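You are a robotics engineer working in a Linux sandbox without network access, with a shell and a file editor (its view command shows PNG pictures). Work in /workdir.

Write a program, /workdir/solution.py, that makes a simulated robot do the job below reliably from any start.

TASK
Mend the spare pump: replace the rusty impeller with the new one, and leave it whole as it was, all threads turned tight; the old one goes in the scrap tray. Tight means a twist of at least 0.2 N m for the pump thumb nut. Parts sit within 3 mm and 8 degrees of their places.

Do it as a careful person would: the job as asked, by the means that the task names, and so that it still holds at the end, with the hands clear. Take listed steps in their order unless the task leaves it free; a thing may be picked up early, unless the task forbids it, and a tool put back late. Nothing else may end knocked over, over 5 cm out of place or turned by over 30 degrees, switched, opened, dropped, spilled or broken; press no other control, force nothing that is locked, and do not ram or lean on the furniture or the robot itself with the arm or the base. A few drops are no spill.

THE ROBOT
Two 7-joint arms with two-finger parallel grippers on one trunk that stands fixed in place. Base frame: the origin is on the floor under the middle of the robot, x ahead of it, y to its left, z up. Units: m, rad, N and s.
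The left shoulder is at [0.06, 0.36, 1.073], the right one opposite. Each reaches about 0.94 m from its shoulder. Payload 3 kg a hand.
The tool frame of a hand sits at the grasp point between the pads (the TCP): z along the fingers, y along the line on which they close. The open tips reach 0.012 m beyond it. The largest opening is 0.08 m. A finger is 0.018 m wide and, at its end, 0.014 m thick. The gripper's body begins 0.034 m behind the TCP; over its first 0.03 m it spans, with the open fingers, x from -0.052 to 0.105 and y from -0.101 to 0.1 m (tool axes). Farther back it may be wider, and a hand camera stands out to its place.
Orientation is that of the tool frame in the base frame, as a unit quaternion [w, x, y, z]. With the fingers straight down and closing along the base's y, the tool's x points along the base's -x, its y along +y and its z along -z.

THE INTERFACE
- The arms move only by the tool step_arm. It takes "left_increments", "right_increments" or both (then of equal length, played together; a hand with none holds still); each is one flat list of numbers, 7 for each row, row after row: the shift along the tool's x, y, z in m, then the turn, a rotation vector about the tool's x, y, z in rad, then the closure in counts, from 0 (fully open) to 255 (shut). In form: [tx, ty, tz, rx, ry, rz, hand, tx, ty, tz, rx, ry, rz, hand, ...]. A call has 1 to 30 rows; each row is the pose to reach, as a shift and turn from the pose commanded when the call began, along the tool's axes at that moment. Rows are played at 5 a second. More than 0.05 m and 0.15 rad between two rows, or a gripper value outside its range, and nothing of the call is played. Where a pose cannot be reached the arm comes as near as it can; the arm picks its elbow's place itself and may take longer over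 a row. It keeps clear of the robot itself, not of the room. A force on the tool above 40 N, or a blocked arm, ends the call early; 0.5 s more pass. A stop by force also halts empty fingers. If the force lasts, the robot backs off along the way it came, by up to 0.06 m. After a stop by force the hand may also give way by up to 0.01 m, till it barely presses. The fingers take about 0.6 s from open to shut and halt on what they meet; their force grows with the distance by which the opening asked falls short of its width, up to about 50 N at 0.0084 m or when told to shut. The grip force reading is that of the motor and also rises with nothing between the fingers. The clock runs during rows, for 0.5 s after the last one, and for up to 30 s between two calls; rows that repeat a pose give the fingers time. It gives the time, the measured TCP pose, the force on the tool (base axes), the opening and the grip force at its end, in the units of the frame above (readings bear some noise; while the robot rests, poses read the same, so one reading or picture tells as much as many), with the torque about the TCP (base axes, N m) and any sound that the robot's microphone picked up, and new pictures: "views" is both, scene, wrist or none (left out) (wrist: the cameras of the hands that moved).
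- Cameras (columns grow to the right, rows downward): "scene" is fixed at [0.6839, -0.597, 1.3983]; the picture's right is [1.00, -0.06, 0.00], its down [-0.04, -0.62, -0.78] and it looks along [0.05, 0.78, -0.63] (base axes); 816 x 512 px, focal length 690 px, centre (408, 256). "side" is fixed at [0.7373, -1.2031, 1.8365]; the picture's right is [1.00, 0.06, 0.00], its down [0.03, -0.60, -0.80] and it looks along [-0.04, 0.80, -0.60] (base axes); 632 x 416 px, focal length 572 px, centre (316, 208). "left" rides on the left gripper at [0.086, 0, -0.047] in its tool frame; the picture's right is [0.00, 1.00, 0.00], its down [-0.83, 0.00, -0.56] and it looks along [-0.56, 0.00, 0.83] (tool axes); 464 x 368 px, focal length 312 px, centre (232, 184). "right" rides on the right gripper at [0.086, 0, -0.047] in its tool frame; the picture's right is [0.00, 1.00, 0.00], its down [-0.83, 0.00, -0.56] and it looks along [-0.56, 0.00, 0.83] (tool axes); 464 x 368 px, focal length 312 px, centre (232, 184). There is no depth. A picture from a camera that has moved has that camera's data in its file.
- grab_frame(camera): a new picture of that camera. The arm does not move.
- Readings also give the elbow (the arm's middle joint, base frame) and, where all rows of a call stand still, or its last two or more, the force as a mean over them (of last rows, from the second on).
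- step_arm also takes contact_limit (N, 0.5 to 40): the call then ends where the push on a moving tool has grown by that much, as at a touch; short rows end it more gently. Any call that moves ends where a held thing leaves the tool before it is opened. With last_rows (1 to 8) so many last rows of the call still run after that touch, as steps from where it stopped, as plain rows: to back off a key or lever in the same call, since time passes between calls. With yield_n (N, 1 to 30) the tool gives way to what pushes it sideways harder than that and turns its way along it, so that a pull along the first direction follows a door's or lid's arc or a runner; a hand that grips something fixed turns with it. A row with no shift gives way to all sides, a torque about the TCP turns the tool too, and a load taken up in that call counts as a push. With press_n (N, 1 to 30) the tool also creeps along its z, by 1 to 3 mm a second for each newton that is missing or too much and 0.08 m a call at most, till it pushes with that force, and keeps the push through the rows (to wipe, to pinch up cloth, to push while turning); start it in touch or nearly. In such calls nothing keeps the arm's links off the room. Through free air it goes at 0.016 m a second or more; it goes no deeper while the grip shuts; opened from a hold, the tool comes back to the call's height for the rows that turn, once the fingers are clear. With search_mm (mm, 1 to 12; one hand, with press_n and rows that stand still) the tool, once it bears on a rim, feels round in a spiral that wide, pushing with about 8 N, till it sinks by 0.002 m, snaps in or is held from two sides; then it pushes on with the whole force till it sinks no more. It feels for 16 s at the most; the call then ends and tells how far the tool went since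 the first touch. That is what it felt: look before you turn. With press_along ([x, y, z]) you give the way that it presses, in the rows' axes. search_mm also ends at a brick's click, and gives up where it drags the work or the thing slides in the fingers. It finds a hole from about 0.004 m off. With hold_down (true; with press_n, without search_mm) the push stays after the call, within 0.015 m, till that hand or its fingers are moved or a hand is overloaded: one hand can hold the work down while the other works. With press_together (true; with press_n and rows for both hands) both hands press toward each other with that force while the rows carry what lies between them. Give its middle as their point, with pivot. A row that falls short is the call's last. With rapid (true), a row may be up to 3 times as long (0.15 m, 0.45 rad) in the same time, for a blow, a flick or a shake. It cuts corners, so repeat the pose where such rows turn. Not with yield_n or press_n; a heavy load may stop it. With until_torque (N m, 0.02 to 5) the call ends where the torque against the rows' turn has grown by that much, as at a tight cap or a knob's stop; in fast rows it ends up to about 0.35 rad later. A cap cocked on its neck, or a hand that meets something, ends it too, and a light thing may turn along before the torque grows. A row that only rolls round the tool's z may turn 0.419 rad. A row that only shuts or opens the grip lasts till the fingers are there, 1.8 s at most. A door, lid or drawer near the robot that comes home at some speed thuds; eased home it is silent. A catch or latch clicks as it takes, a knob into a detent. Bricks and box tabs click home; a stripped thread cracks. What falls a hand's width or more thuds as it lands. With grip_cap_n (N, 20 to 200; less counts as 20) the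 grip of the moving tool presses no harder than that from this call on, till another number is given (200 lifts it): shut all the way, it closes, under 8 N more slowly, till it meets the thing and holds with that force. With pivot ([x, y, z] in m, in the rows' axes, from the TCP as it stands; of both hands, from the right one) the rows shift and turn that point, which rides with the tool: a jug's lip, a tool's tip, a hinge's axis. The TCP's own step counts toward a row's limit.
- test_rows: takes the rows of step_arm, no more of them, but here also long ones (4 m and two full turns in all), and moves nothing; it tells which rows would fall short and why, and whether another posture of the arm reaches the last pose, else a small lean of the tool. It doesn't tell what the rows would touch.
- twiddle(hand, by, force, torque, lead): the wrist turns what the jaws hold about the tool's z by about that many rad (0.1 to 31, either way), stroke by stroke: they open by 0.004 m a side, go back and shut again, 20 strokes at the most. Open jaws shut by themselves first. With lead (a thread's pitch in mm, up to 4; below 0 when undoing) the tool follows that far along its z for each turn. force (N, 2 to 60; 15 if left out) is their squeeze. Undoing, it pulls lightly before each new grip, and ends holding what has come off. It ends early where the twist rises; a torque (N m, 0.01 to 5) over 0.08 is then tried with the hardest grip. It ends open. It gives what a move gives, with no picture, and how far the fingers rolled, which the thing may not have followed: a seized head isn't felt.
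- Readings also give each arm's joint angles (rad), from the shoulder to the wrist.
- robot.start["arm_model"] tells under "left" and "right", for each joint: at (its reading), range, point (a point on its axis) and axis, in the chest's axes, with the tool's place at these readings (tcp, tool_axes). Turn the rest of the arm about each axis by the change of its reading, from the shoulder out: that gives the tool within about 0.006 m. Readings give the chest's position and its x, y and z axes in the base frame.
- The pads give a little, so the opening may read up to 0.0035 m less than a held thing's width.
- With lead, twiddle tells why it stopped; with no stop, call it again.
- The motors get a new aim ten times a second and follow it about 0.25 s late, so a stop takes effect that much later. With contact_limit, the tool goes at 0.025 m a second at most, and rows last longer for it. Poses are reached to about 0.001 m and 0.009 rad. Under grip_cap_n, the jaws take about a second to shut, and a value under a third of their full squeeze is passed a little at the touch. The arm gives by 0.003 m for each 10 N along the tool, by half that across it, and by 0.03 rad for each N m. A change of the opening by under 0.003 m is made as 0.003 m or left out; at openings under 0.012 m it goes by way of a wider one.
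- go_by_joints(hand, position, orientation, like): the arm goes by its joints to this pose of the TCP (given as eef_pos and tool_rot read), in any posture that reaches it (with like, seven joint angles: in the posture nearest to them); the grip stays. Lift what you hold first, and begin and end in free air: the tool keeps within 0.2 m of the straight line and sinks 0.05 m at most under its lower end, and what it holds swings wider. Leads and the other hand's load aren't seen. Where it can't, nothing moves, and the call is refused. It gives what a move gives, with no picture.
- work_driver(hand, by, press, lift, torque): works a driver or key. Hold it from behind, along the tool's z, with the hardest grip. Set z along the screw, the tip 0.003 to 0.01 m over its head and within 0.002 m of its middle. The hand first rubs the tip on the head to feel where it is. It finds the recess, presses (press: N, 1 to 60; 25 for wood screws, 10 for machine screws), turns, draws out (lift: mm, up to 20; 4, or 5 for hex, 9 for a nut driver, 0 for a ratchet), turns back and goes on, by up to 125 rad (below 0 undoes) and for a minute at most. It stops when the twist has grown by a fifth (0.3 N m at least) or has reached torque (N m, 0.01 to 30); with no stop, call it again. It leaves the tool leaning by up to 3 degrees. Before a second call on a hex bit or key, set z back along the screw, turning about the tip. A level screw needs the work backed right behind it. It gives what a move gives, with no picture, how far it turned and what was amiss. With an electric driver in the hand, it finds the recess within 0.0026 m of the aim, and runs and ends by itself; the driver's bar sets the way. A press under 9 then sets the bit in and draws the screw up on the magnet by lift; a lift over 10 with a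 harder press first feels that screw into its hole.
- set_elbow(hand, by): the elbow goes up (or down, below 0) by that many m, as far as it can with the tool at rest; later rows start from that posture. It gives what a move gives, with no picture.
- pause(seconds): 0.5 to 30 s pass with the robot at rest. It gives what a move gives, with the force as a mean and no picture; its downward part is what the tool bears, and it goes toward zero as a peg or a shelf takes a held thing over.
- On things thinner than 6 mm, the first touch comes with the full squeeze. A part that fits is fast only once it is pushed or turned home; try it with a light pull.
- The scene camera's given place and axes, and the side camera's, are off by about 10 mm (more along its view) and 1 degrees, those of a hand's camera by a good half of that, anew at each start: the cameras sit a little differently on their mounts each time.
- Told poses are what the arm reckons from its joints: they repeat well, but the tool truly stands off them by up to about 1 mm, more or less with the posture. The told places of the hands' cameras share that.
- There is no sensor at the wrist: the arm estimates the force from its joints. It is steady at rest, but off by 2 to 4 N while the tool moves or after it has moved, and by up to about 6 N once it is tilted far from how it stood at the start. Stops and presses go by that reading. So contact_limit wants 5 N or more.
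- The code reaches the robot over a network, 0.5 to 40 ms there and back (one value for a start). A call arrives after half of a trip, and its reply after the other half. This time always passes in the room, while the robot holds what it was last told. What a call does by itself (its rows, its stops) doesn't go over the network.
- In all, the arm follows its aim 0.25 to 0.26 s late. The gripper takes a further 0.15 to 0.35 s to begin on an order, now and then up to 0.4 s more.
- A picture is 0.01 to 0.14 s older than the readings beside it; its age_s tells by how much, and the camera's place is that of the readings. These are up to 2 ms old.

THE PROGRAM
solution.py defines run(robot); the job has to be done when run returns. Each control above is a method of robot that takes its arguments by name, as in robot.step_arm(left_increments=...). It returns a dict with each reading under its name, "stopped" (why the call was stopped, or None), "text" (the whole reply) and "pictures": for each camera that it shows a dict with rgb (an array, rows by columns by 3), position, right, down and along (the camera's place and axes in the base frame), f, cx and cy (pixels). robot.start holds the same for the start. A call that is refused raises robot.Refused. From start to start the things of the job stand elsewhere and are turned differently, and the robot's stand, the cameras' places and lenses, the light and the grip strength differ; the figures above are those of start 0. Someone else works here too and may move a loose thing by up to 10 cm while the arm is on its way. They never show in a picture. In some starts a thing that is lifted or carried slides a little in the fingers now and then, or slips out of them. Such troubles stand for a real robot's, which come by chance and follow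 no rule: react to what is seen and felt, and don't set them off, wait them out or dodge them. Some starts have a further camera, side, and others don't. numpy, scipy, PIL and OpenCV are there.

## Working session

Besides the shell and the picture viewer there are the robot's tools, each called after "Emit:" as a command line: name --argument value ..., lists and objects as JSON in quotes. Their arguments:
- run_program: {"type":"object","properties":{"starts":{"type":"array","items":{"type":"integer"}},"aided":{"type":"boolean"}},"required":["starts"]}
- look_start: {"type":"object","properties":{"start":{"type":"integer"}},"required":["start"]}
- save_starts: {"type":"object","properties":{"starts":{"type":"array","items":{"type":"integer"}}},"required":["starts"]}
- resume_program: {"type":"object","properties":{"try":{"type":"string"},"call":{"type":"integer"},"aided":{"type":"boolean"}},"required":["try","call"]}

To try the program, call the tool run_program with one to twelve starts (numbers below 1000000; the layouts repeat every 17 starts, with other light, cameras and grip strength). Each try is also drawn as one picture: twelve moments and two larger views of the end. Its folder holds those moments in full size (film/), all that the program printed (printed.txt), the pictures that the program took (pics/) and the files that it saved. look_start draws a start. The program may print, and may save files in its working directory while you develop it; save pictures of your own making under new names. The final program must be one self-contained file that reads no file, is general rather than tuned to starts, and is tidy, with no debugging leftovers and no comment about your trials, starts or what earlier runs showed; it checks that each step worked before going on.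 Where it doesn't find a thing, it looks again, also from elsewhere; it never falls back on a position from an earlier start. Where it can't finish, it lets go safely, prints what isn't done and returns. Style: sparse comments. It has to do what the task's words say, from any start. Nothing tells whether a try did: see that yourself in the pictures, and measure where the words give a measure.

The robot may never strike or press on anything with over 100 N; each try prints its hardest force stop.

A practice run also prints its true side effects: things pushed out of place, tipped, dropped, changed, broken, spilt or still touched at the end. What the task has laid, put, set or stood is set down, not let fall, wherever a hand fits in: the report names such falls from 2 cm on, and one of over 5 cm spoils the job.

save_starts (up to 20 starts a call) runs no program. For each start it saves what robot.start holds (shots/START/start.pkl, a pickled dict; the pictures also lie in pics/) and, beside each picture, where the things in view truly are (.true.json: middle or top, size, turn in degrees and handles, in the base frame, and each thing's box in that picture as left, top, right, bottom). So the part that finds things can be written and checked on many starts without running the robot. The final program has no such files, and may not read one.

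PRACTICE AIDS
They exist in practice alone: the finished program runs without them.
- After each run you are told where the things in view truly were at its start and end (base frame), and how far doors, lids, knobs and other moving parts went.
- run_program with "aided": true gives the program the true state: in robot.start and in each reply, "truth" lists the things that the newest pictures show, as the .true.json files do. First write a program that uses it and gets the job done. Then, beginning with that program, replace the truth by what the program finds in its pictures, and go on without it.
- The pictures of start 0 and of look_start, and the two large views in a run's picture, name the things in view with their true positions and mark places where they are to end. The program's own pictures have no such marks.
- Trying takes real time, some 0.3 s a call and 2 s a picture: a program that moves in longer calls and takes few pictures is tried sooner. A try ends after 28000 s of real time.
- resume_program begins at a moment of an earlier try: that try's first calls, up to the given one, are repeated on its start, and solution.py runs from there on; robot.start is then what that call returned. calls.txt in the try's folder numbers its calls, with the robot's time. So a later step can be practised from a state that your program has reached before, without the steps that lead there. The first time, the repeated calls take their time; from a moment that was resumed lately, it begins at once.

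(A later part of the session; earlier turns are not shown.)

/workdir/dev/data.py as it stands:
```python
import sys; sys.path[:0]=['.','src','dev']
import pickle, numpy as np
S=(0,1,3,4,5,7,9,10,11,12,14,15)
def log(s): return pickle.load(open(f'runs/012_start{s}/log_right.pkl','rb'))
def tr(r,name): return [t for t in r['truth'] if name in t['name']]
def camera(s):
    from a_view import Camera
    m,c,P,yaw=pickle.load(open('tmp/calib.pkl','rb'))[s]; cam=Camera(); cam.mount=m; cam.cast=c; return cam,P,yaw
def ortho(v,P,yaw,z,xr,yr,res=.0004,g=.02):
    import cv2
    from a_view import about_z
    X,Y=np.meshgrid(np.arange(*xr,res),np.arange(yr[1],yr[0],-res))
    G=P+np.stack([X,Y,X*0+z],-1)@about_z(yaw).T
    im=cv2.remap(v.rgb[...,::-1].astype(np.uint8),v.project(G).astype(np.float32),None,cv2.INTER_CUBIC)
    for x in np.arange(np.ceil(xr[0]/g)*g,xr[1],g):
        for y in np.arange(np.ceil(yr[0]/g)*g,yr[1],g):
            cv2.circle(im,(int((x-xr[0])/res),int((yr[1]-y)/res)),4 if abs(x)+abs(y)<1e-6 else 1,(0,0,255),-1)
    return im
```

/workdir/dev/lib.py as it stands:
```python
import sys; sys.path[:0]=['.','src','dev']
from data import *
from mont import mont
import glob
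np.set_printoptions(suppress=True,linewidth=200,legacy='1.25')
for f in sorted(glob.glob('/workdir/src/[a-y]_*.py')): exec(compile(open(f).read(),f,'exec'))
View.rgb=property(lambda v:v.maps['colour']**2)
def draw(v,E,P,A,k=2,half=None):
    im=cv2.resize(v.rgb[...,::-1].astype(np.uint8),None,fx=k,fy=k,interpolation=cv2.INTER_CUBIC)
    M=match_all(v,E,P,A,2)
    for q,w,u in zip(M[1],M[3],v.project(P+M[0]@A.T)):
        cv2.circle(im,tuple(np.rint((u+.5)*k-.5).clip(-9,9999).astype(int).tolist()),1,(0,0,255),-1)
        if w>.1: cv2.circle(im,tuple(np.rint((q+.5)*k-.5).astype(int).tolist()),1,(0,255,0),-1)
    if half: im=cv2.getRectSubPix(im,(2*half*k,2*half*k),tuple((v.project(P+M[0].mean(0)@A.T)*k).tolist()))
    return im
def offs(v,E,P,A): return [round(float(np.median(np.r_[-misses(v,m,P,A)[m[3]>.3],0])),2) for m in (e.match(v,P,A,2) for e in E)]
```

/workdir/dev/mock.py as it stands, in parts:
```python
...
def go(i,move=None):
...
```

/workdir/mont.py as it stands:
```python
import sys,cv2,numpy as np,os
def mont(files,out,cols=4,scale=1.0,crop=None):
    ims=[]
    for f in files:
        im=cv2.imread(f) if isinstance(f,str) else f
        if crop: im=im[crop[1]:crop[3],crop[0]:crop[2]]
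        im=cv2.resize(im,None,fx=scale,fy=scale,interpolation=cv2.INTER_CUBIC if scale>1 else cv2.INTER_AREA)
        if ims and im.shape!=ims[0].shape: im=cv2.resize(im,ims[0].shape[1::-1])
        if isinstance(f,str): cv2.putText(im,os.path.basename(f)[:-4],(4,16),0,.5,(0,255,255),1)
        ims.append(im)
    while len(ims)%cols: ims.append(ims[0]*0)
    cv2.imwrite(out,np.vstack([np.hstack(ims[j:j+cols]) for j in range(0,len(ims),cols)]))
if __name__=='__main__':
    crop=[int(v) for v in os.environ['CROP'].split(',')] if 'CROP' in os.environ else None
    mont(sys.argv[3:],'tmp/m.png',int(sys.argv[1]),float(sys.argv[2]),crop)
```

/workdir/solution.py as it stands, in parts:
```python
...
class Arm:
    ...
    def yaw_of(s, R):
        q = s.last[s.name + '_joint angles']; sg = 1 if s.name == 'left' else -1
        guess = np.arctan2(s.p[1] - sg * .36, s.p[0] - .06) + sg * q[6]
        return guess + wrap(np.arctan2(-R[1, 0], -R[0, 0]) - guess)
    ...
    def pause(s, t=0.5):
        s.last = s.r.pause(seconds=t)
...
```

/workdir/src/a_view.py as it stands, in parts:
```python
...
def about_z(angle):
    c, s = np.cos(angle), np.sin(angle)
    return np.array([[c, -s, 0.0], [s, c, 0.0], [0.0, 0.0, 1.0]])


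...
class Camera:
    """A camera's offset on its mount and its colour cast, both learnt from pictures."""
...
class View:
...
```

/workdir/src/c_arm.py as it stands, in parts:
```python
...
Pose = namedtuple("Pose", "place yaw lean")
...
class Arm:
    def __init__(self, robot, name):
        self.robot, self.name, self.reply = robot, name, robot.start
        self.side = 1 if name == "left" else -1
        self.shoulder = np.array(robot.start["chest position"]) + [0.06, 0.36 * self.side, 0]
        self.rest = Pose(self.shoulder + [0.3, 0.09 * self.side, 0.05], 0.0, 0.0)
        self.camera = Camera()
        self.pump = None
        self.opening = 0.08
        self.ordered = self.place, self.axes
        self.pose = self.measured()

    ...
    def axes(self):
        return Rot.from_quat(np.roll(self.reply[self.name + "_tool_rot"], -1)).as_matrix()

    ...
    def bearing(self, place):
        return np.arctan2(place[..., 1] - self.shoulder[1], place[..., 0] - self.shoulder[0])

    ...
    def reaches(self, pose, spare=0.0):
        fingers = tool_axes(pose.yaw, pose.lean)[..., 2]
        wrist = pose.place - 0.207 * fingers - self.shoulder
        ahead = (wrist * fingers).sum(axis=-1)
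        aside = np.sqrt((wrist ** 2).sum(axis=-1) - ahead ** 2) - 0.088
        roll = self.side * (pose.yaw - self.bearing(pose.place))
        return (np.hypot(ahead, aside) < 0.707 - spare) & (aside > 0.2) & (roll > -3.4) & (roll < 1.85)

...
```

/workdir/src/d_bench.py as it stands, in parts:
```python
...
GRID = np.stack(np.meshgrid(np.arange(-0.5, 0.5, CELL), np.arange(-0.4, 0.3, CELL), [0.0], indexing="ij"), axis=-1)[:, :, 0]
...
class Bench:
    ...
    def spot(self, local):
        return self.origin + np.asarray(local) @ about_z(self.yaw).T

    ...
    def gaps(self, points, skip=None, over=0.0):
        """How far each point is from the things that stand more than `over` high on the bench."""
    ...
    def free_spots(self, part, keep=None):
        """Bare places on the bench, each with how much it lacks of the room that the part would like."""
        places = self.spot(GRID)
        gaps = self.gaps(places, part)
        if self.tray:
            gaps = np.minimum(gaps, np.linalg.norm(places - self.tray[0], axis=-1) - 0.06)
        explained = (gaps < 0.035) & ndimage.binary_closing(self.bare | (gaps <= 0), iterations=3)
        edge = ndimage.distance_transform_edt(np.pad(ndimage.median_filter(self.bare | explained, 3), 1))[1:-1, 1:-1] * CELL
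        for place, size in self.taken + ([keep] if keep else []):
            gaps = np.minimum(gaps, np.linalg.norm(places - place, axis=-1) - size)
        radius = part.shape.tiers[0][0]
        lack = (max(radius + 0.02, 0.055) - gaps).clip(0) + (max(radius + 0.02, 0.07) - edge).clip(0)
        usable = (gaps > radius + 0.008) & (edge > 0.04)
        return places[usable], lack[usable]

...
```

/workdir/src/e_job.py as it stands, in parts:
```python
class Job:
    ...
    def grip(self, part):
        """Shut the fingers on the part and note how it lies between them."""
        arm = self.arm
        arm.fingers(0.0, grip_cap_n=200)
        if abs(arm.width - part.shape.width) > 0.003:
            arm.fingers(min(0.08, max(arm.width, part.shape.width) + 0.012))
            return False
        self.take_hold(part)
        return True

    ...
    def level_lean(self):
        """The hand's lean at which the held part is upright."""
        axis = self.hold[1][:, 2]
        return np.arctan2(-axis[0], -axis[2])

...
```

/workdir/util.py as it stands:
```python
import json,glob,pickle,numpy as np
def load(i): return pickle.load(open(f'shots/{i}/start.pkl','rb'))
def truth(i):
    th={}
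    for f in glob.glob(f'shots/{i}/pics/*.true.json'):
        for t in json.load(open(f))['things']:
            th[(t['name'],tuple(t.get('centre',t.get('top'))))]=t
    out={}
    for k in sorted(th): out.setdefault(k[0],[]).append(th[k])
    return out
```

```bash
cd /workdir && python3 - <<'E'
s=open('src/d_bench.py').read()
s=s.replace('''lack = (max(radius + 0.02, 0.055) - gaps).clip(0) + (max(radius + 0.02, 0.07) - edge).clip(0)''','''lack = (max(radius + 0.015, 0.05) - gaps).clip(0) + (0.09 - edge).clip(0)''')
open('src/d_bench.py','w').write(s)
s=open('src/c_arm.py').read()
s=s.replace('[0.3, 0.09 * self.side, 0.05]','[0.33, 0.12 * self.side, 0.05]')
open('src/c_arm.py','w').write(s)
E
cat > dev/t9.py <<'E'
from mock import *
def plan_pic(j):
    b=j.bench; im=np.zeros((*b.bare.shape,3),np.uint8); im[b.bare]=(60,130,60)
    P=b.spot(GRID); im[b.gaps(P)<=0.002]=(200,200,200)
    g=P+.02*UP; im[~j.arms[0].reaches(Pose(g,j.arms[0].bearing(g),0.0))]//=2
    return cv2.resize(im.transpose(1,0,2)[::-1][10:],None,fx=4,fy=4,interpolation=0)
if __name__=='__main__': mont([plan_pic(go(i)) for i in (0,1,2,3,5,8,9,10,11,12,14,15)],'tmp/m.png',4,1)
E
python3 dev/t9.py | cut -c1-150
```

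```text
0|545s 219c 23p lf0.178|UNREACH:move<withdraw|l-0.00 292 (-0.14,-0.11)|l-0.00 292 (-0.20,-0.09)|l-0.00 292 (-0.18,-0.16)|l-0.00 0 (0.05,-0.16)|l|r|r|U
1|540s 217c 23p lf0.160|UNREACH:move<withdraw|r0.00 292 (0.12,-0.09)|r0.00 292 (-0.19,-0.10)|r0.00 292 (0.16,-0.04)|r-0.00 0 (0.01,-0.15)|r|r|r|r|r|r
2|544s 218c 23p lf0.157|UNREACH:move<withdraw|r-0.00 292 (0.14,-0.06)|r-0.00 292 (-0.20,-0.09)|r-0.00 292 (0.21,0.01)|r0.00 0 (-0.09,-0.15)|r|r|r|r|r|
3|557s 236c 23p lf0.118|UNREACH:move<withdraw|r-0.00 292 (0.21,-0.06)|r-0.00 292 (-0.14,-0.11)|r0.08 180 (-0.21,-0.09)|r-0.00 0 (-0.01,-0.14)|r|r|r|r0
5|621s 304c 23p lf0.103|r-0.00 292 (0.19,-0.05)|r-0.00 292 (-0.09,-0.12)|r0.08 75 (-0.03,-0.14)|r-0.00 0 (0.10,-0.14)|l|r|r|r0.08|r|r
8|581s 280c 23p lf0.112|UNREACH:move<withdraw|r-0.00 292 (-0.03,-0.14)|r-0.00 292 (-0.10,-0.11)|r-0.00 90 (-0.17,-0.11)|r0.00 0 (0.10,-0.14)|r|r0.08|r
9|624s 327c 23p lf0.133|UNREACH:move<withdraw|r-0.00 292 (0.21,-0.13)|r-0.00 292 (-0.19,-0.09)|r0.16 60 (-0.26,-0.09)|r0.00 0 (-0.07,-0.15)|r|r|r|r0.1
10|581s 280c 23p lf0.112|UNREACH:move<withdraw|r0.00 292 (0.15,-0.12)|r0.00 292 (-0.11,-0.11)|r-0.00 90 (-0.18,-0.10)|r-0.00 0 (0.01,-0.15)|r|r|r|r|r|
11|602s 305c 23p lf0.106|l-0.00 292 (0.11,-0.14)|l-0.00 292 (-0.14,-0.11)|l-0.00 68 (-0.20,-0.09)|l-0.00 0 (-0.03,-0.15)|l|r|r|r|r|r
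12|552s 222c 23p lf0.127|UNREACH:move<withdraw|r-0.00 292 (0.18,-0.07)|r-0.00 292 (-0.14,-0.11)|r-0.00 278 (0.21,0.01)|r0.00 0 (-0.01,-0.14)|r|r|r|r|r
14|640s 370c 23p lf0.103|UNREACH:move<withdraw|r-0.00 292 (0.17,-0.10)|r-0.00 292 (-0.15,-0.11)|r0.16 45 (-0.22,-0.09)|r-0.00 0 (-0.03,-0.15)|r|r|r|r0
15|619s 326c 23p lf0.097|UNREACH:move<withdraw|r-0.00 292 (-0.03,-0.14)|r-0.00 292 (-0.10,-0.11)|r-0.00 60 (0.18,-0.02)|r-0.00 0 (0.10,-0.14)|r|r|r|r|
```

View /workdir/tmp/m.png

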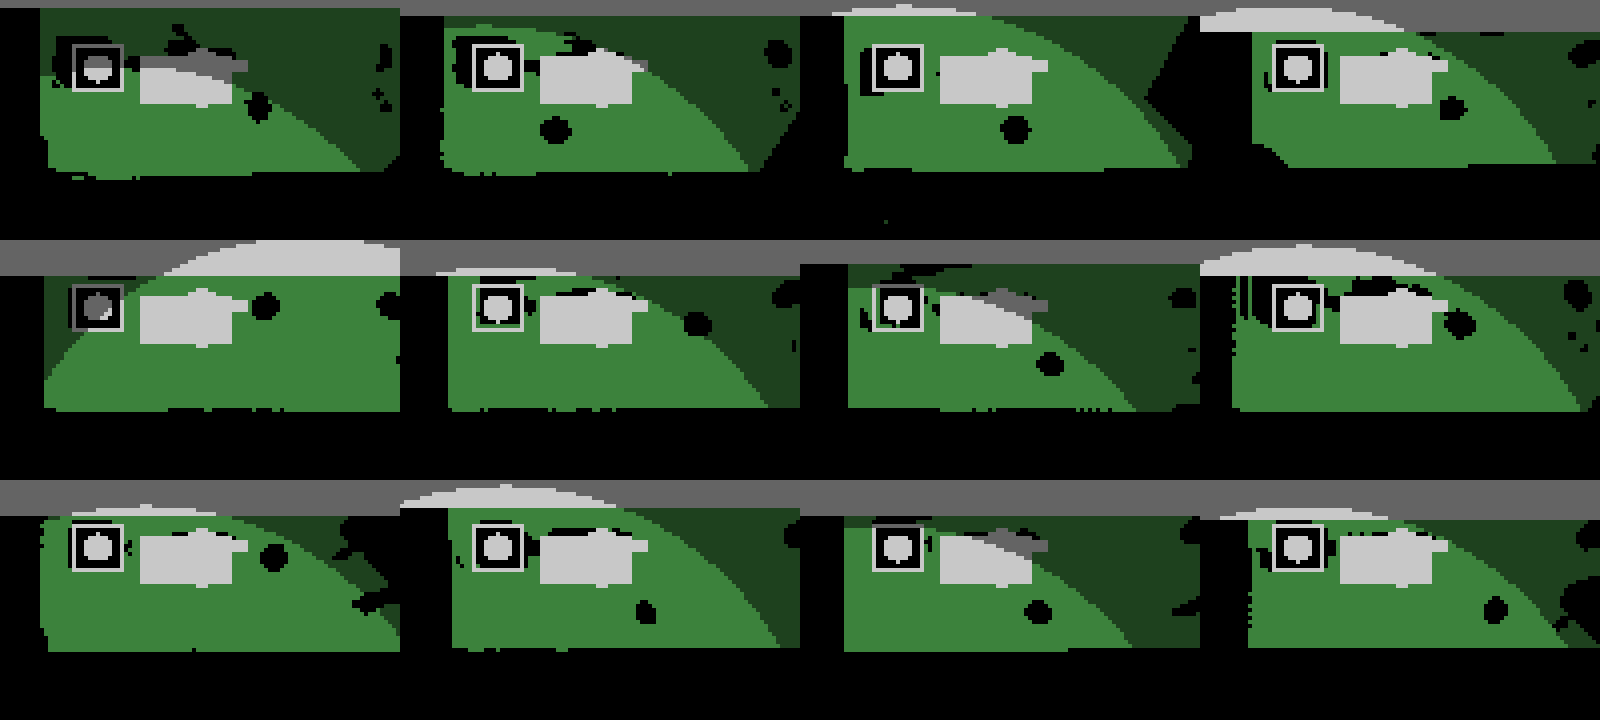

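```bash
cd /workdir && cat > src/z_dev.py <<'E'


# ---- development hooks ----
import pickle as _pk, time as _tm, base64 as _b64, zlib as _zl, traceback as _tb
np.set_printoptions(suppress=True, linewidth=250, precision=4)
_RESUME = None
_STOP = None
_real_run = run


class _Spy:
    def __init__(s, robot):
        s.r, s.start, s.Refused, s.n, s.last, s.job = robot, robot.start, robot.Refused, 0, robot.start, None
        s.f = open("log.txt", "w"); s.truth = robot.start.get("truth") or []; s.cpu = _tm.process_time()
    def log(s, *a): print(*a, file=s.f, flush=True)
    def __getattr__(s, name):
        def call(**k):
            cpu = _tm.process_time() - s.cpu
            r = getattr(s.r, name)(**k); s.n += 1
            s.truth = r.get("truth") or []
            hand = "left" if "left_increments" in k or k.get("hand") == "left" else "right"
            if name == "grab_frame": s.log(f"  {s.n} pic {k['camera']}")
            else:
                rows = np.array(k.pop(hand + "_increments", [0] * 7)).reshape(-1, 7); k.pop("rapid", 0); k.pop("right_increments", 0)
                arm = [a for a in s.job.arms if a.name == hand][0]; p = np.array(r[hand + "_eef_pos"])
                extra = {a: b for a, b in r.items() if not a.startswith(("left", "right", "chest", "time", "text", "stop", "truth", "pictures"))}
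                first = r["text"].split("\n")[0]
                s.log(f"  {s.n} t{r['time_s']} {hand[0]} {name[:4]} n{len(rows)}", *[f"{a}={b}" for a, b in k.items() if a != "press_along"], p, "e", ((p - arm.pose.place) * 1000).round(1), f"y{np.degrees(arm.pose.yaw):.0f} l{arm.pose.lean:.2f} F", r[hand + "_ft_force"], "w", r[hand + "_gripper_width"], f"cpu{cpu:.1f}" if cpu > .5 else "", s.near(p), extra or "", (r["stopped"] or "").split(";")[0][8:] or (first if "short" in first else ""))
                s.last = r
            s.cpu = _tm.process_time()
            return r
        return call
    def origin(s, t):
        c = np.array(t["centre"]); n = t["name"]
        if "cover" in n: return c - about_z(np.radians(t["yaw"])) @ [0, .0107, .02]
        return c - UP * (.0075 if "nut" in n else .018)
    def near(s, p, key=None):
        part = s.job.held
        key = key or (part and part.name.replace("thumb ", "").split()[0])
        c = [t for t in s.truth if key and key in t["name"] and "centre" in t]
        if not c: return ""
        t = min(c, key=lambda t: np.linalg.norm(s.origin(t) - p))
        return f"T{((s.origin(t) - p) * 1000).round(1)} y{t['yaw']} t{t['tilt']}"


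def _trace(name):
    f = getattr(Job, name)
    def g(self, *a, **k):
        spy = self.robot; part = next((x for x in a if isinstance(x, Part)), self.held)
        quiet = name in ("see", "between_fingers", "check_hold", "grip")
        if not quiet: spy.log(">", name, part.name if part else "")
        before = self.hold
        try: r = f(self, *a, **k)
        except Trouble as e:
            if not hasattr(e, "seen"): e.seen = 1; spy.log("!", name, repr(e)); print("!", spy.n, name, repr(e))
            raise
        if name == "see": spy.log("= see", part.name, r, part.place, f"y{np.degrees(yaw_of(part.axes)):.1f} t{np.degrees(np.arccos(min(1, part.axes[2, 2]))):.0f}", part.place is not None and spy.near(part.place, part.name.replace("thumb ", "").split()[0]), _Q[-1:])
        elif name == "measure_pump": spy.log("= pump", self.arm.name, self.arm.pump, "mount", self.arm.camera.mount.round(6).tolist(), "cast", self.arm.camera.cast)
        elif name == "check_hold":
            spy.log("= hold", (self.hold[0] * 1000).round(1), f"lean{self.level_lean():.3f}", _Q[-5:], "SLID" if self.hold is not before else "")
            if self.hold is not before: print("slid", spy.n, part.name, ((self.hold[0] - before[0]) * 1000).round(1))
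        elif isinstance(r, (bool, np.bool_)):
            spy.log("=", name, r, _Q[-1:])
            if not r: print("no:", spy.n, name, part and part.name)
        return r
    setattr(Job, name, g)


_Q = []
_fit = fit
def fit(view, edges, place, *a, **k):
    r = _fit(view, edges, place, *a, **k); _Q.append((round(r[2], 2), ((r[0] - place) * 1000).round(1).tolist())); del _Q[:-9]
    return r


for _n in ("find_pump measure_pump find_tray see find grip check_hold pick_up between_fingers set_down put_aside lift_out insert is_seated seat scrap is_scrapped unscrew screw_on travel right_up hand_over inspect").split():
    if hasattr(Job, _n) and _n != "travel": _trace(_n)
_init, _steps = Job.__init__, Job.steps


def _state(job):
    return _pk.dumps(dict(
        arms=[{**{k: v for k, v in vars(a).items() if k in ("pump", "opening", "ordered")}, "camera": vars(a.camera), "pose": tuple(a.pose)} for a in job.arms],
        parts=[{k: v for k, v in vars(p).items() if k != "shape"} for p in job.bench.parts],
        bench={k: v for k, v in vars(job.bench).items() if k != "parts"}, arm=job.arms.index(job.arm), spot=job.cover_spot, n=job.robot.n))


def _new_init(self, robot):
    robot.job = self
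    if _RESUME: robot.start = {**robot.start, "pictures": {"scene": 0, "side": 0}}
    _init(self, robot)
    if _RESUME:
        d = _pk.loads(_zl.decompress(_b64.b64decode(_RESUME[1])))
        for a, v in zip(self.arms, d["arms"]): vars(a.camera).update(v.pop("camera")); a.pose = Pose(*v.pop("pose")); vars(a).update(v)
        for p, v in zip(self.bench.parts, d["parts"]): vars(p).update(v)
        vars(self.bench).update(d["bench"]); self.arm = self.arms[d["arm"]]; self.cover_spot = d["spot"]; robot.n = d["n"]


def _new_steps(self):
    def wrapped(k, name, f):
        def g():
            if _STOP is not None and k >= _STOP: raise SystemExit
            if k: self.robot.pause(seconds=0.5)
            self.robot.log("#### step", k, name, "call", self.robot.n); open(f"state{k}.pkl", "wb").write(_state(self))
            if "_EXPERIMENT" in globals(): _EXPERIMENT(self, k)
            f()
        return f"{k}", g
    return [wrapped(k, *s) for k, s in enumerate(_steps(self))][_RESUME[0] if _RESUME else 0:]


Job.__init__, Job.steps = _new_init, _new_steps
_print = print
def print(*a, **k):
    if a and a[0] == "Done:": k["end"] = " "; a = a[1:]
    _print(*a, **k)


def run(robot):
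    try: _real_run(_Spy(robot))
    except SystemExit: pass
E
cat > build.py <<'E'
import sys,glob,base64,zlib,re
# build.py [final] [resume=FOLDER:STEP] [stop=K] [exp=FILE]
o=dict(a.split('=') if '=' in a else (a,1) for a in sys.argv[1:])
s=''.join(open(f).read() for f in sorted(glob.glob('src/[a-y]_*.py')))
if 'final' not in o:
    d=open('src/z_dev.py').read()
    if 'resume' in o:
        f,k=o['resume'].split(':')
        d=d.replace('_RESUME = None',f"_RESUME = {k}, {base64.b64encode(zlib.compress(open(f'runs/{f}/state{k}.pkl','rb').read()))!r}")
        print([l for l in open(f'runs/{f}/log.txt') if l.startswith(f'#### step {k} ')])
    if 'stop' in o: d=d.replace('_STOP = None',f"_STOP = {o['stop']}")
    s+=d+(open(o['exp']).read() if 'exp' in o else '')
open('solution.py','w').write(s); compile(s,'s','exec'); print(s.count('\n'),'lines')
E
python3 build.py stop=2
```

```text
1290 lines
```

Emit:
run_program --starts '[11,14,15]' --aided true

```text
start 11: the program ran to its end; ended at 143 s after 77 calls; force stops 0; side effects: none; picture: runs/015_start11/film.png
truly, at the start (base frame, m): new impeller middle [0.754, -0.126, 0.758], turned -125.0 degrees; clear pump cover middle [0.634, 0.011, 0.812], turned -45.0 degrees; pump thumb nut middle [0.667, 0.044, 0.809], turned -45.0 degrees; pump thumb nut middle [0.57, 0.018, 0.809], turned -45.0 degrees; pump thumb nut middle [0.641, -0.053, 0.809], turned -45.0 degrees; rusty impeller middle [0.626, 0.003, 0.791], turned -45.0 degrees; scrap top [0.46, 0.205, 0.744], turned -45.0 degrees; scrap tray middle [0.46, 0.205, 0.755], turned -45.0 degrees
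truly, at the end (base frame, m): new impeller middle [0.754, -0.126, 0.758], turned -125.0 degrees; clear pump cover middle [0.634, 0.011, 0.812], turned -45.0 degrees; pump thumb nut middle [0.667, 0.044, 0.809], turned -45.0 degrees; pump thumb nut middle [0.57, 0.018, 0.809], turned -45.0 degrees; pump thumb nut middle [0.507, -0.074, 0.748], turned 94.0 degrees; rusty impeller middle [0.626, 0.003, 0.791], turned -45.0 degrees; scrap top [0.46, 0.205, 0.744], turned -45.0 degrees; scrap tray middle [0.46, 0.205, 0.755], turned -45.0 degrees; leaflet middle [0.857, 0.063, 0.873], turned -44.0 degrees
0 slid 72 thumb nut 1 [ 2.5  0.  -0.3]
1

start 14: the program ran to its end; ended at 139 s after 75 calls; force stops 0; side effects: none; picture: runs/015_start14/film.png
truly, at the start (base frame, m): new impeller middle [0.732, -0.228, 0.758], turned 7.0 degrees; clear pump cover middle [0.775, -0.06, 0.812], turned -45.0 degrees; pump thumb nut middle [0.808, -0.026, 0.809], turned -45.0 degrees; pump thumb nut middle [0.711, -0.052, 0.809], turned -45.0 degrees; pump thumb nut middle [0.782, -0.123, 0.809], turned -45.0 degrees; rusty impeller middle [0.767, -0.067, 0.791], turned -45.0 degrees; scrap top [0.601, 0.134, 0.744], turned -45.0 degrees; leaflet middle [0.83, 0.154, 0.873], turned -43.0 degrees; scrap tray middle [0.601, 0.134, 0.755], turned -45.0 degrees
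truly, at the end (base frame, m): new impeller middle [0.732, -0.228, 0.758], turned 7.0 degrees; clear pump cover middle [0.775, -0.06, 0.812], turned -45.0 degrees; pump thumb nut middle [0.808, -0.026, 0.809], turned -45.0 degrees; pump thumb nut middle [0.711, -0.052, 0.809], turned -45.0 degrees; pump thumb nut middle [0.817, -0.258, 0.748], turned -59.0 degrees; rusty impeller middle [0.767, -0.067, 0.791], turned -45.0 degrees; scrap top [0.601, 0.134, 0.744], turned -45.0 degrees; steel top platen middle [1.039, -0.46, 0.77], turned -45.0 degrees; blue end cap middle [1.121, -0.357, 0.752], turned -45.0 degrees; orange core sleeve middle [1.103, -0.538, 0.792], turned -45.0 degrees; leaflet middle [0.83, 0.154, 0.873], turned -43.0 degrees; clear pressure barrel middle [1.202, -0.425, 0.806], turned -45.0 degrees
0 1

start 15: the program ran to its end; ended at 139 s after 75 calls; force stops 0; side effects: none; picture: runs/015_start15/film.png
truly, at the start (base frame, m): new impeller middle [0.763, -0.331, 0.758], turned 110.0 degrees; clear pump cover middle [0.704, -0.059, 0.812], turned -45.0 degrees; pump thumb nut middle [0.738, -0.026, 0.809], turned -45.0 degrees; pump thumb nut middle [0.64, -0.052, 0.809], turned -45.0 degrees; pump thumb nut middle [0.712, -0.123, 0.809], turned -45.0 degrees; rusty impeller middle [0.697, -0.067, 0.791], turned -45.0 degrees; scrap top [0.53, 0.134, 0.744], turned -45.0 degrees; scrap tray middle [0.53, 0.134, 0.755], turned -45.0 degrees
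truly, at the end (base frame, m): new impeller middle [0.763, -0.331, 0.758], turned 110.0 degrees; clear pump cover middle [0.704, -0.059, 0.812], turned -45.0 degrees; pump thumb nut middle [0.738, -0.026, 0.809], turned -45.0 degrees; pump thumb nut middle [0.64, -0.052, 0.809], turned -45.0 degrees; pump thumb nut middle [0.576, -0.145, 0.748], turned -51.0 degrees; rusty impeller middle [0.697, -0.067, 0.791], turned -45.0 degrees; scrap top [0.53, 0.134, 0.744], turned -45.0 degrees; scrap tray middle [0.53, 0.134, 0.755], turned -45.0 degrees; leaflet middle [0.92, -0.008, 0.873], turned -42.0 degrees
0 1
```

```bash
cd /workdir; wc -l src/*; cut -c1-210 runs/015_start11/log.txt | grep -v ' pic ' | sed 's/grip_cap_n=200 //; s/ step / /'; grep "^=" runs/015_start14/log.txt runs/015_start15/log.txt -h | cut -c1-230
```

```text
  214 src/a_view.py
  138 src/b_parts.py
  112 src/c_arm.py
  123 src/d_bench.py
  583 src/e_job.py
  120 src/z_dev.py
 1290 total
#### 0 look the bench over call 0
  1 t0.8 r n1 [ 0.507  -0.1428  1.1237] e [0.2 0.5 0.5] y-0 l-0.00 F [0.0, 0.9, -0.6] w 0.0801    
  2 t3.0 r n8 [ 0.3899 -0.4802  1.1234] e [-0.1 -0.3  0.2] y0 l0.00 F [0.4, 1.8, 0.1] w 0.0801    
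  3 t3.8 l n1 [0.5273 0.1904 1.1237] e [ 0.1 -0.2  0.5] y0 l-0.00 F [1.0, -0.2, -1.9] w 0.0801    
  4 t6.7 l n8 [0.3903 0.4799 1.123 ] e [ 0.3 -0.2 -0.2] y0 l0.00 F [-1.2, -0.5, -1.8] w 0.0801    
> find_pump 
  7 t7.8 r n1 [ 0.3903 -0.4798  1.1233] e [0.3 0.1 0.1] y0 l0.00 F [-0.3, 2.2, 0.5] w 0.0801    
  8 t12.5 l n17 [ 0.5779 -0.0417  1.08  ] e [0.3 0.7 0. ] y45 l0.00 F [0.5, 1.1, -2.3] w 0.0801    
  10 t13.7 l n2 [ 0.5769 -0.0432  1.1237] e [-0.7 -0.8  0.5] y45 l0.00 F [-0.2, 0.6, -0.4] w 0.0801    
  11 t17.0 l n13 [0.3897 0.4803 1.1235] e [-0.3  0.2  0.3] y0 l0.00 F [0.2, 1.6, -1.3] w 0.0801    
> measure_pump 
  12 t20.9 r n16 [ 0.5854 -0.0228  1.0396] e [-0.5  0.2 -0.4] y33 l0.00 F [0.5, 1.1, -0.7] w 0.0801    
  14 t22.8 r n6 [ 0.595  -0.0272  0.9401] e [0.4 0.3 0.1] y-42 l0.00 F [0.9, 0.9, -0.2] w 0.0801    
  16 t24.6 r n6 [0.5828 0.0353 0.9202] e [0.1 0.7 0.2] y33 l0.00 F [0.4, 0.3, 0.3] w 0.0801    
  18 t26.1 r n4 [ 0.6362 -0.0503  0.9095] e [-0.3 -0.8 -0.5] y33 l0.00 F [0.3, 0.0, 0.3] w 0.0801    
  20 t28.0 r n6 [ 0.6293 -0.0064  0.9003] e [-0.1  0.2  0.3] y107 l0.00 F [0.8, 1.3, -0.1] w 0.0801    
  22 t29.8 r n6 [0.6263 0.0029 0.9201] e [-0.2  0.   0.1] y182 l0.00 F [-0.6, 0.7, -0.4] w 0.0801    
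  24 t32.5 r n10 [0.6267 0.0031 0.8637] e [ 0.2  0.3 -0.3] y33 l0.00 F [0.4, -0.2, 1.0] w 0.0202    
  25 t35.0 r n14 contact_limit=6 [0.6261 0.0022 0.8441] e [-0.4 -0.6 20.1] y33 l0.00 F [0.2, 1.4, 0.8] w 0.0202    in row 10 (right hand): the force on the tool changed by as much as was asked
  26 t35.9 r n2 [0.6263 0.0026 0.8743] e [-0.2 -0.3  0.2] y33 l0.00 F [-0.2, 1.7, -1.1] w 0.0202    
= pump right (array([0.6265, 0.0028, 0.7401]), np.float64(-0.788410584190332)) mount [-0.002758, 0.005506, -0.003417, 0.003318, 0.000336, 0.00791] cast [-0.005 -0.035]
  27 t37.9 r n7 [0.6255 0.0023 1.1234] e [-1.  -0.6  0.2] y33 l0.00 F [0.5, 1.3, -0.2] w 0.0202    
  28 t41.6 r n12 [ 0.3906 -0.4794  1.1231] e [ 0.6  0.5 -0.1] y0 l0.00 F [-0.2, 0.3, -1.2] w 0.0202    
> measure_pump 
  29 t45.5 l n16 [0.5838 0.0293 1.0399] e [-0.4 -0.1 -0.2] y-32 l0.00 F [1.6, 0.6, -1.3] w 0.0801    
  31 t47.3 l n6 [0.5945 0.0332 0.9406] e [-0.1 -1.1  0.5] y42 l0.00 F [0.9, 0.4, 0.2] w 0.0801    
  33 t49.1 l n6 [ 0.5808 -0.0288  0.9193] e [ 0.2  0.3 -0.8] y-32 l0.00 F [-0.3, -0.4, -0.7] w 0.0801    
  35 t50.6 l n4 [0.6341 0.0566 0.9105] e [-0.2  0.6  0.4] y-32 l0.00 F [0.1, 1.4, -0.8] w 0.0801    
  37 t52.4 l n6 [0.6273 0.012  0.9002] e [-0.1 -0.4  0.1] y-107 l0.00 F [-0.4, 1.5, -0.2] w 0.0801    
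  39 t54.3 l n6 [0.6243 0.0023 0.9201] e [-0.2 -0.5  0. ] y-181 l0.00 F [-0.7, 1.8, -0.7] w 0.0801    
  41 t57.0 l n10 [0.625  0.0029 0.8645] e [0.5 0.3 0.4] y-32 l0.00 F [1.3, 0.1, -0.9] w 0.0199    
  42 t59.2 l n14 contact_limit=6 [0.6244 0.0026 0.8442] e [-0.1 -0.  20.1] y-32 l0.00 F [-0.7, 2.1, 0.2] w 0.0199    in row 9 (left hand): the force on the tool changed by as much as was asked
  43 t60.2 l n2 [0.6243 0.0026 0.8743] e [-0.4 -0.1  0.1] y-32 l0.00 F [0.4, 0.1, -1.7] w 0.0199    
= pump left (array([0.6245, 0.0026, 0.7402]), np.float64(-0.785176709164785)) mount [-0.001642, 0.002329, 0.003526, 0.005783, 0.007217, -0.005955] cast [-0.005 -0.025]
  44 t62.6 l n9 [ 0.6017 -0.1473  1.1003] e [-0.2 -0.   0.1] y45 l0.00 F [0.0, 0.8, -0.9] w 0.0801    
  46 t64.7 l n8 [0.4338 0.0244 1.0998] e [ 0.3  0.6 -0.4] y45 l0.00 F [0.2, -0.7, 0.0] w 0.0801    
> find_tray 
> find new impeller
= see new impeller True [ 0.7525 -0.1266  0.7403] y-4.9 t0 T[ 1.5  0.6 -0.3] y-125.0 t0 [(0.73, [0.2, 0.0, 0.0])]
  48 t66.0 r paus n1 seconds=0.5 [ 0.3902 -0.4792  1.1232] e [0.2 0.7 0. ] y0 l0.00 F [-1.3, 0.9, 0.0] w 0.0202    
#### 1 take off thumb nut 1 call 48
> unscrew thumb nut 1
  49 t70.0 l n17 [ 0.6389 -0.0537  0.847 ] e [-0.6 -0.3 -0.7] y-225 l0.00 F [0.5, 1.9, -1.0] w 0.0376    
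  50 t72.7 l n11 contact_limit=6 [ 0.64   -0.0532  0.8178] e [0.5 0.2 0.1] y-225 l0.00 F [0.7, 0.1, -0.8] w 0.0376    
  51 t74.2 l n3 [ 0.6404 -0.0526  0.8181] e [0.9 0.8 0.4] y-225 l0.00 F [3.0, 1.0, -0.7] w 0.0262    
  52 t77.4 l n13 [ 0.6407 -0.0524  0.819 ] e [1.2 1.  0.3] y68 l0.00 F [3.6, 1.3, -0.8] w 0.0262    
  53 t81.3 l n15 [ 0.64   -0.0521  0.8181] e [ 0.5  1.3 -0.6] y-225 l0.00 F [0.8, 3.5, -1.2] w 0.0258    
  54 t84.4 l n13 [ 0.641  -0.0519  0.8191] e [ 1.5  1.5 -0.6] y68 l0.00 F [4.8, 4.3, -2.8] w 0.0257    
  55 t89.0 l n15 [ 0.6403 -0.0525  0.8201] e [0.8 0.9 0.4] y-225 l0.00 F [1.1, 4.3, 1.3] w 0.0255    
  56 t92.2 l n13 [ 0.6408 -0.0523  0.8209] e [1.3 1.1 0.2] y68 l0.00 F [2.2, 1.0, -1.2] w 0.0255    
  57 t96.8 l n15 [ 0.6399 -0.0523  0.8211] e [0.4 1.1 0.4] y-225 l0.00 F [-0.2, 3.3, -1.1] w 0.0257    
  58 t99.9 l n13 [ 0.6407 -0.052   0.8222] e [1.2 1.4 0.4] y68 l0.00 F [4.9, 5.1, -1.2] w 0.0257    
  59 t104.7 l n15 [ 0.6404 -0.0525  0.8223] e [0.9 0.9 0.5] y-225 l0.00 F [2.0, 1.5, -1.3] w 0.026    
  60 t107.8 l n13 [ 0.6406 -0.0526  0.8232] e [1.1 0.8 0.4] y68 l0.00 F [3.3, 2.0, -1.0] w 0.026    
  61 t111.7 l n15 [ 0.6399 -0.0522  0.8236] e [0.4 1.2 0.8] y-225 l0.00 F [0.4, 3.7, -0.5] w 0.026    
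  62 t114.8 l n13 [ 0.6409 -0.0518  0.8245] e [1.4 1.6 0.7] y68 l0.00 F [1.6, 4.0, -2.1] w 0.0258    
  63 t119.0 l n15 [ 0.6405 -0.0527  0.8237] e [ 1.   0.7 -0.1] y-225 l0.00 F [4.2, 0.5, -2.4] w 0.0255    
  64 t122.1 l n13 [ 0.6406 -0.0525  0.8248] e [ 1.1  0.9 -0. ] y68 l0.00 F [2.0, -0.7, -1.1] w 0.0255    
  65 t123.2 l n3 [ 0.6406 -0.0525  0.8248] e [ 1.1  0.9 -4. ] y68 l0.00 F [4.1, -2.4, -6.6] w 0.0255    
  66 t124.0 l n1 [ 0.6406 -0.0525  0.8248] e [ 1.1  0.9 -0. ] y68 l0.00 F [2.0, -0.8, -1.1] w 0.0255    
  67 t128.1 l n15 [ 0.64   -0.0522  0.825 ] e [0.5 1.2 0.2] y-225 l0.00 F [0.8, 4.2, -0.7] w 0.0257    
  68 t131.2 l n13 [ 0.6408 -0.0525  0.8263] e [1.3 0.9 0.5] y68 l0.00 F [2.2, 2.0, -2.0] w 0.0255    
  69 t132.3 l n3 [ 0.6403 -0.0523  0.8298] e [ 0.8  1.1 -0. ] y68 l0.00 F [2.0, 1.6, -2.2] w 0.0255    
  70 t133.9 l n5 [ 0.6394 -0.054   0.8437] e [-0.1 -0.6 -0.1] y68 l0.00 F [-0.7, -1.5, -1.6] w 0.0255  T[ -0.4   0.  -16.2] y139.0 t0  
> put_aside thumb nut 1
  71 t136.7 l n11 [ 0.504  -0.0751  0.8064] e [-0.3  0.1  0.7] y22 l0.00 F [0.3, 0.9, -1.9] w 0.0255  T[  0.    0.1 -15.9] y94.0 t0  
= hold [ 2.5 -0.  15.2] lean-0.023 [(0.72, [-0.1, -0.3, -0.9]), (0.87, [-2.1, -1.2, 0.3]), (0.8, [-5.8, -2.7, 0.2]), (0.87, [1.4, 0.3, 0.3]), (0.83, [-2.1, -1.2, 4.3])] SLID
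> set_down thumb nut 1
  73 t137.9 l n3 [ 0.5072 -0.0742  0.7803] e [ 0.7  0.  -0.1] y22 l0.00 F [-1.0, 1.1, -0.3] w 0.0255  T[ -0.2  -0.8 -15.8] y94.0 t0  
  74 t140.6 l n12 contact_limit=6 [ 0.507  -0.074   0.7559] e [0.5 0.2 8.5] y22 l0.00 F [0.4, 2.6, -0.3] w 0.0255  T[  0.    0.  -15.4] y94.0 t0  in row 11 (left hand): the force on the tool changed by as 
  75 t141.7 l n1 [ 0.507  -0.074   0.7559] e [ 0.5  0.2 -0. ] y22 l0.00 F [0.1, 2.4, -0.3] w 0.0376    
  76 t143.2 l n4 [ 0.5066 -0.0742  0.8065] e [0.1 0.  0.6] y22 l0.00 F [-0.3, 0.8, -0.6] w 0.0376    
= set_down True [(0.83, [-2.1, -1.2, 4.3])]
> find thumb nut 1
= see thumb nut 1 True [ 0.5047 -0.0753  0.7414] y0.0 t0 T[ 2.3  1.3 -0.9] y94.0 t0 [(1.0, [0.4, 4.1, 1.0])]
= pump left (array([ 0.7658, -0.0685,  0.7408]), np.float64(-0.7863378099202218)) mount [0.001717, -0.007067, 0.010865, 0.005438, -0.001527, -0.007863] cast [-0.035 -0.035]
= pump right (array([ 0.7675, -0.0673,  0.7404]), np.float64(-0.7847494854823254)) mount [-0.003881, -0.004753, 0.002379, -0.007022, 0.004454, 0.000298] cast [-0.115  0.035]
= see new impeller True [ 0.7321 -0.2283  0.7371] y7.1 t0 T[-0.1  0.3  2.9] y7.0 t0 [(0.73, [0.1, 0.0, -0.1])]
= hold [-0.  -0.  15.5] lean-0.001 [(0.78, [-0.3, 0.1, 0.1]), (0.77, [-0.5, 0.0, 0.3]), (0.77, [-4.4, -1.0, 0.3]), (0.77, [3.3, 1.1, 0.3]), (0.47, [11.1, 3.3, 5.3])] 
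= set_down True [(0.47, [11.1, 3.3, 5.3])]
= see thumb nut 1 True [ 0.8168 -0.2582  0.7405] y0.0 t0 T[0.2 0.2 0. ] y-59.0 t0 [(0.95, [-1.5, 5.0, -0.0])]
= pump left (array([ 0.6945, -0.0678,  0.7396]), np.float64(-0.7889677930585414)) mount [0.000825, 0.002941, -0.002238, -0.000781, 0.007783, -0.002055] cast [-0.055  0.015]
= pump right (array([ 0.6968, -0.0676,  0.7404]), np.float64(-0.7893969378150155)) mount [-0.00393, 0.003345, 0.013408, -0.004251, 0.001408, -0.013852] cast [-0.025 -0.005]
= see new impeller True [ 0.7643 -0.3316  0.7345] y-10.0 t0 T[-1.3  0.6  5.5] y110.0 t0 [(0.63, [0.1, 0.1, -0.1])]
= hold [ 0.   0.  15.5] lean0.002 [(0.72, [0.0, -0.5, -0.6]), (0.73, [-0.6, -0.9, -0.4]), (0.72, [-4.3, -2.4, -0.4]), (0.73, [3.1, 0.6, -0.3]), (0.75, [-0.6, -0.9, 3.6])] 
= set_down True [(0.75, [-0.6, -0.9, 3.6])]
= see thumb nut 1 True [ 0.5756 -0.1456  0.7406] y0.0 t0 T[ 0.4  0.6 -0.1] y-51.0 t0 [(0.87, [-1.2, 4.0, 0.1])]
```

```bash
cd /workdir && cat >> dev/lib.py <<'E'
import json,re,os
def pic(run,n):
    f=glob.glob(f'runs/{run}/pics/{n:03d}_*.png')[0]; d=json.load(open(f[:-4]+'.json'))
    d['rgb']=cv2.imread(f)[...,::-1]; d['name']=f[:-4].split('_')[-1]; return d
def state(run,k=None):
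    fs=sorted(glob.glob(f'runs/{run}/state*.pkl'),key=lambda f:int(re.findall(r'(\d+)\.pkl',f)[0]))
    return pickle.load(open(fs[-1] if k is None else f'runs/{run}/state{k}.pkl','rb'))
def view(run,n):
    d=pic(run,n); cam=Camera()
    if d['name'] in('left','right'): vars(cam).update(state(run)['arms'][d['name']=='left']['camera'])
    return View(d,cam)
E
ls runs/015_start11/pics | head -30 | tr '\n' ' '; cat runs/015_start11/pics/030_left.json | tr -d ' \n'
```

```text
000_left.json 000_left.png 000_right.json 000_right.png 000_scene.json 000_scene.png 000_side.json 000_side.png 006_scene.json 006_scene.png 007_side.json 007_side.png 011_left.json 011_left.png 016_right.json 016_right.png 018_right.json 018_right.png 020_right.json 020_right.png 023_right.json 023_right.png 025_right.json 025_right.png 027_right.json 027_right.png 037_left.json 037_left.png 039_left.json 039_left.png cat: runs/015_start11/pics/030_left.json: No such file or directory
```

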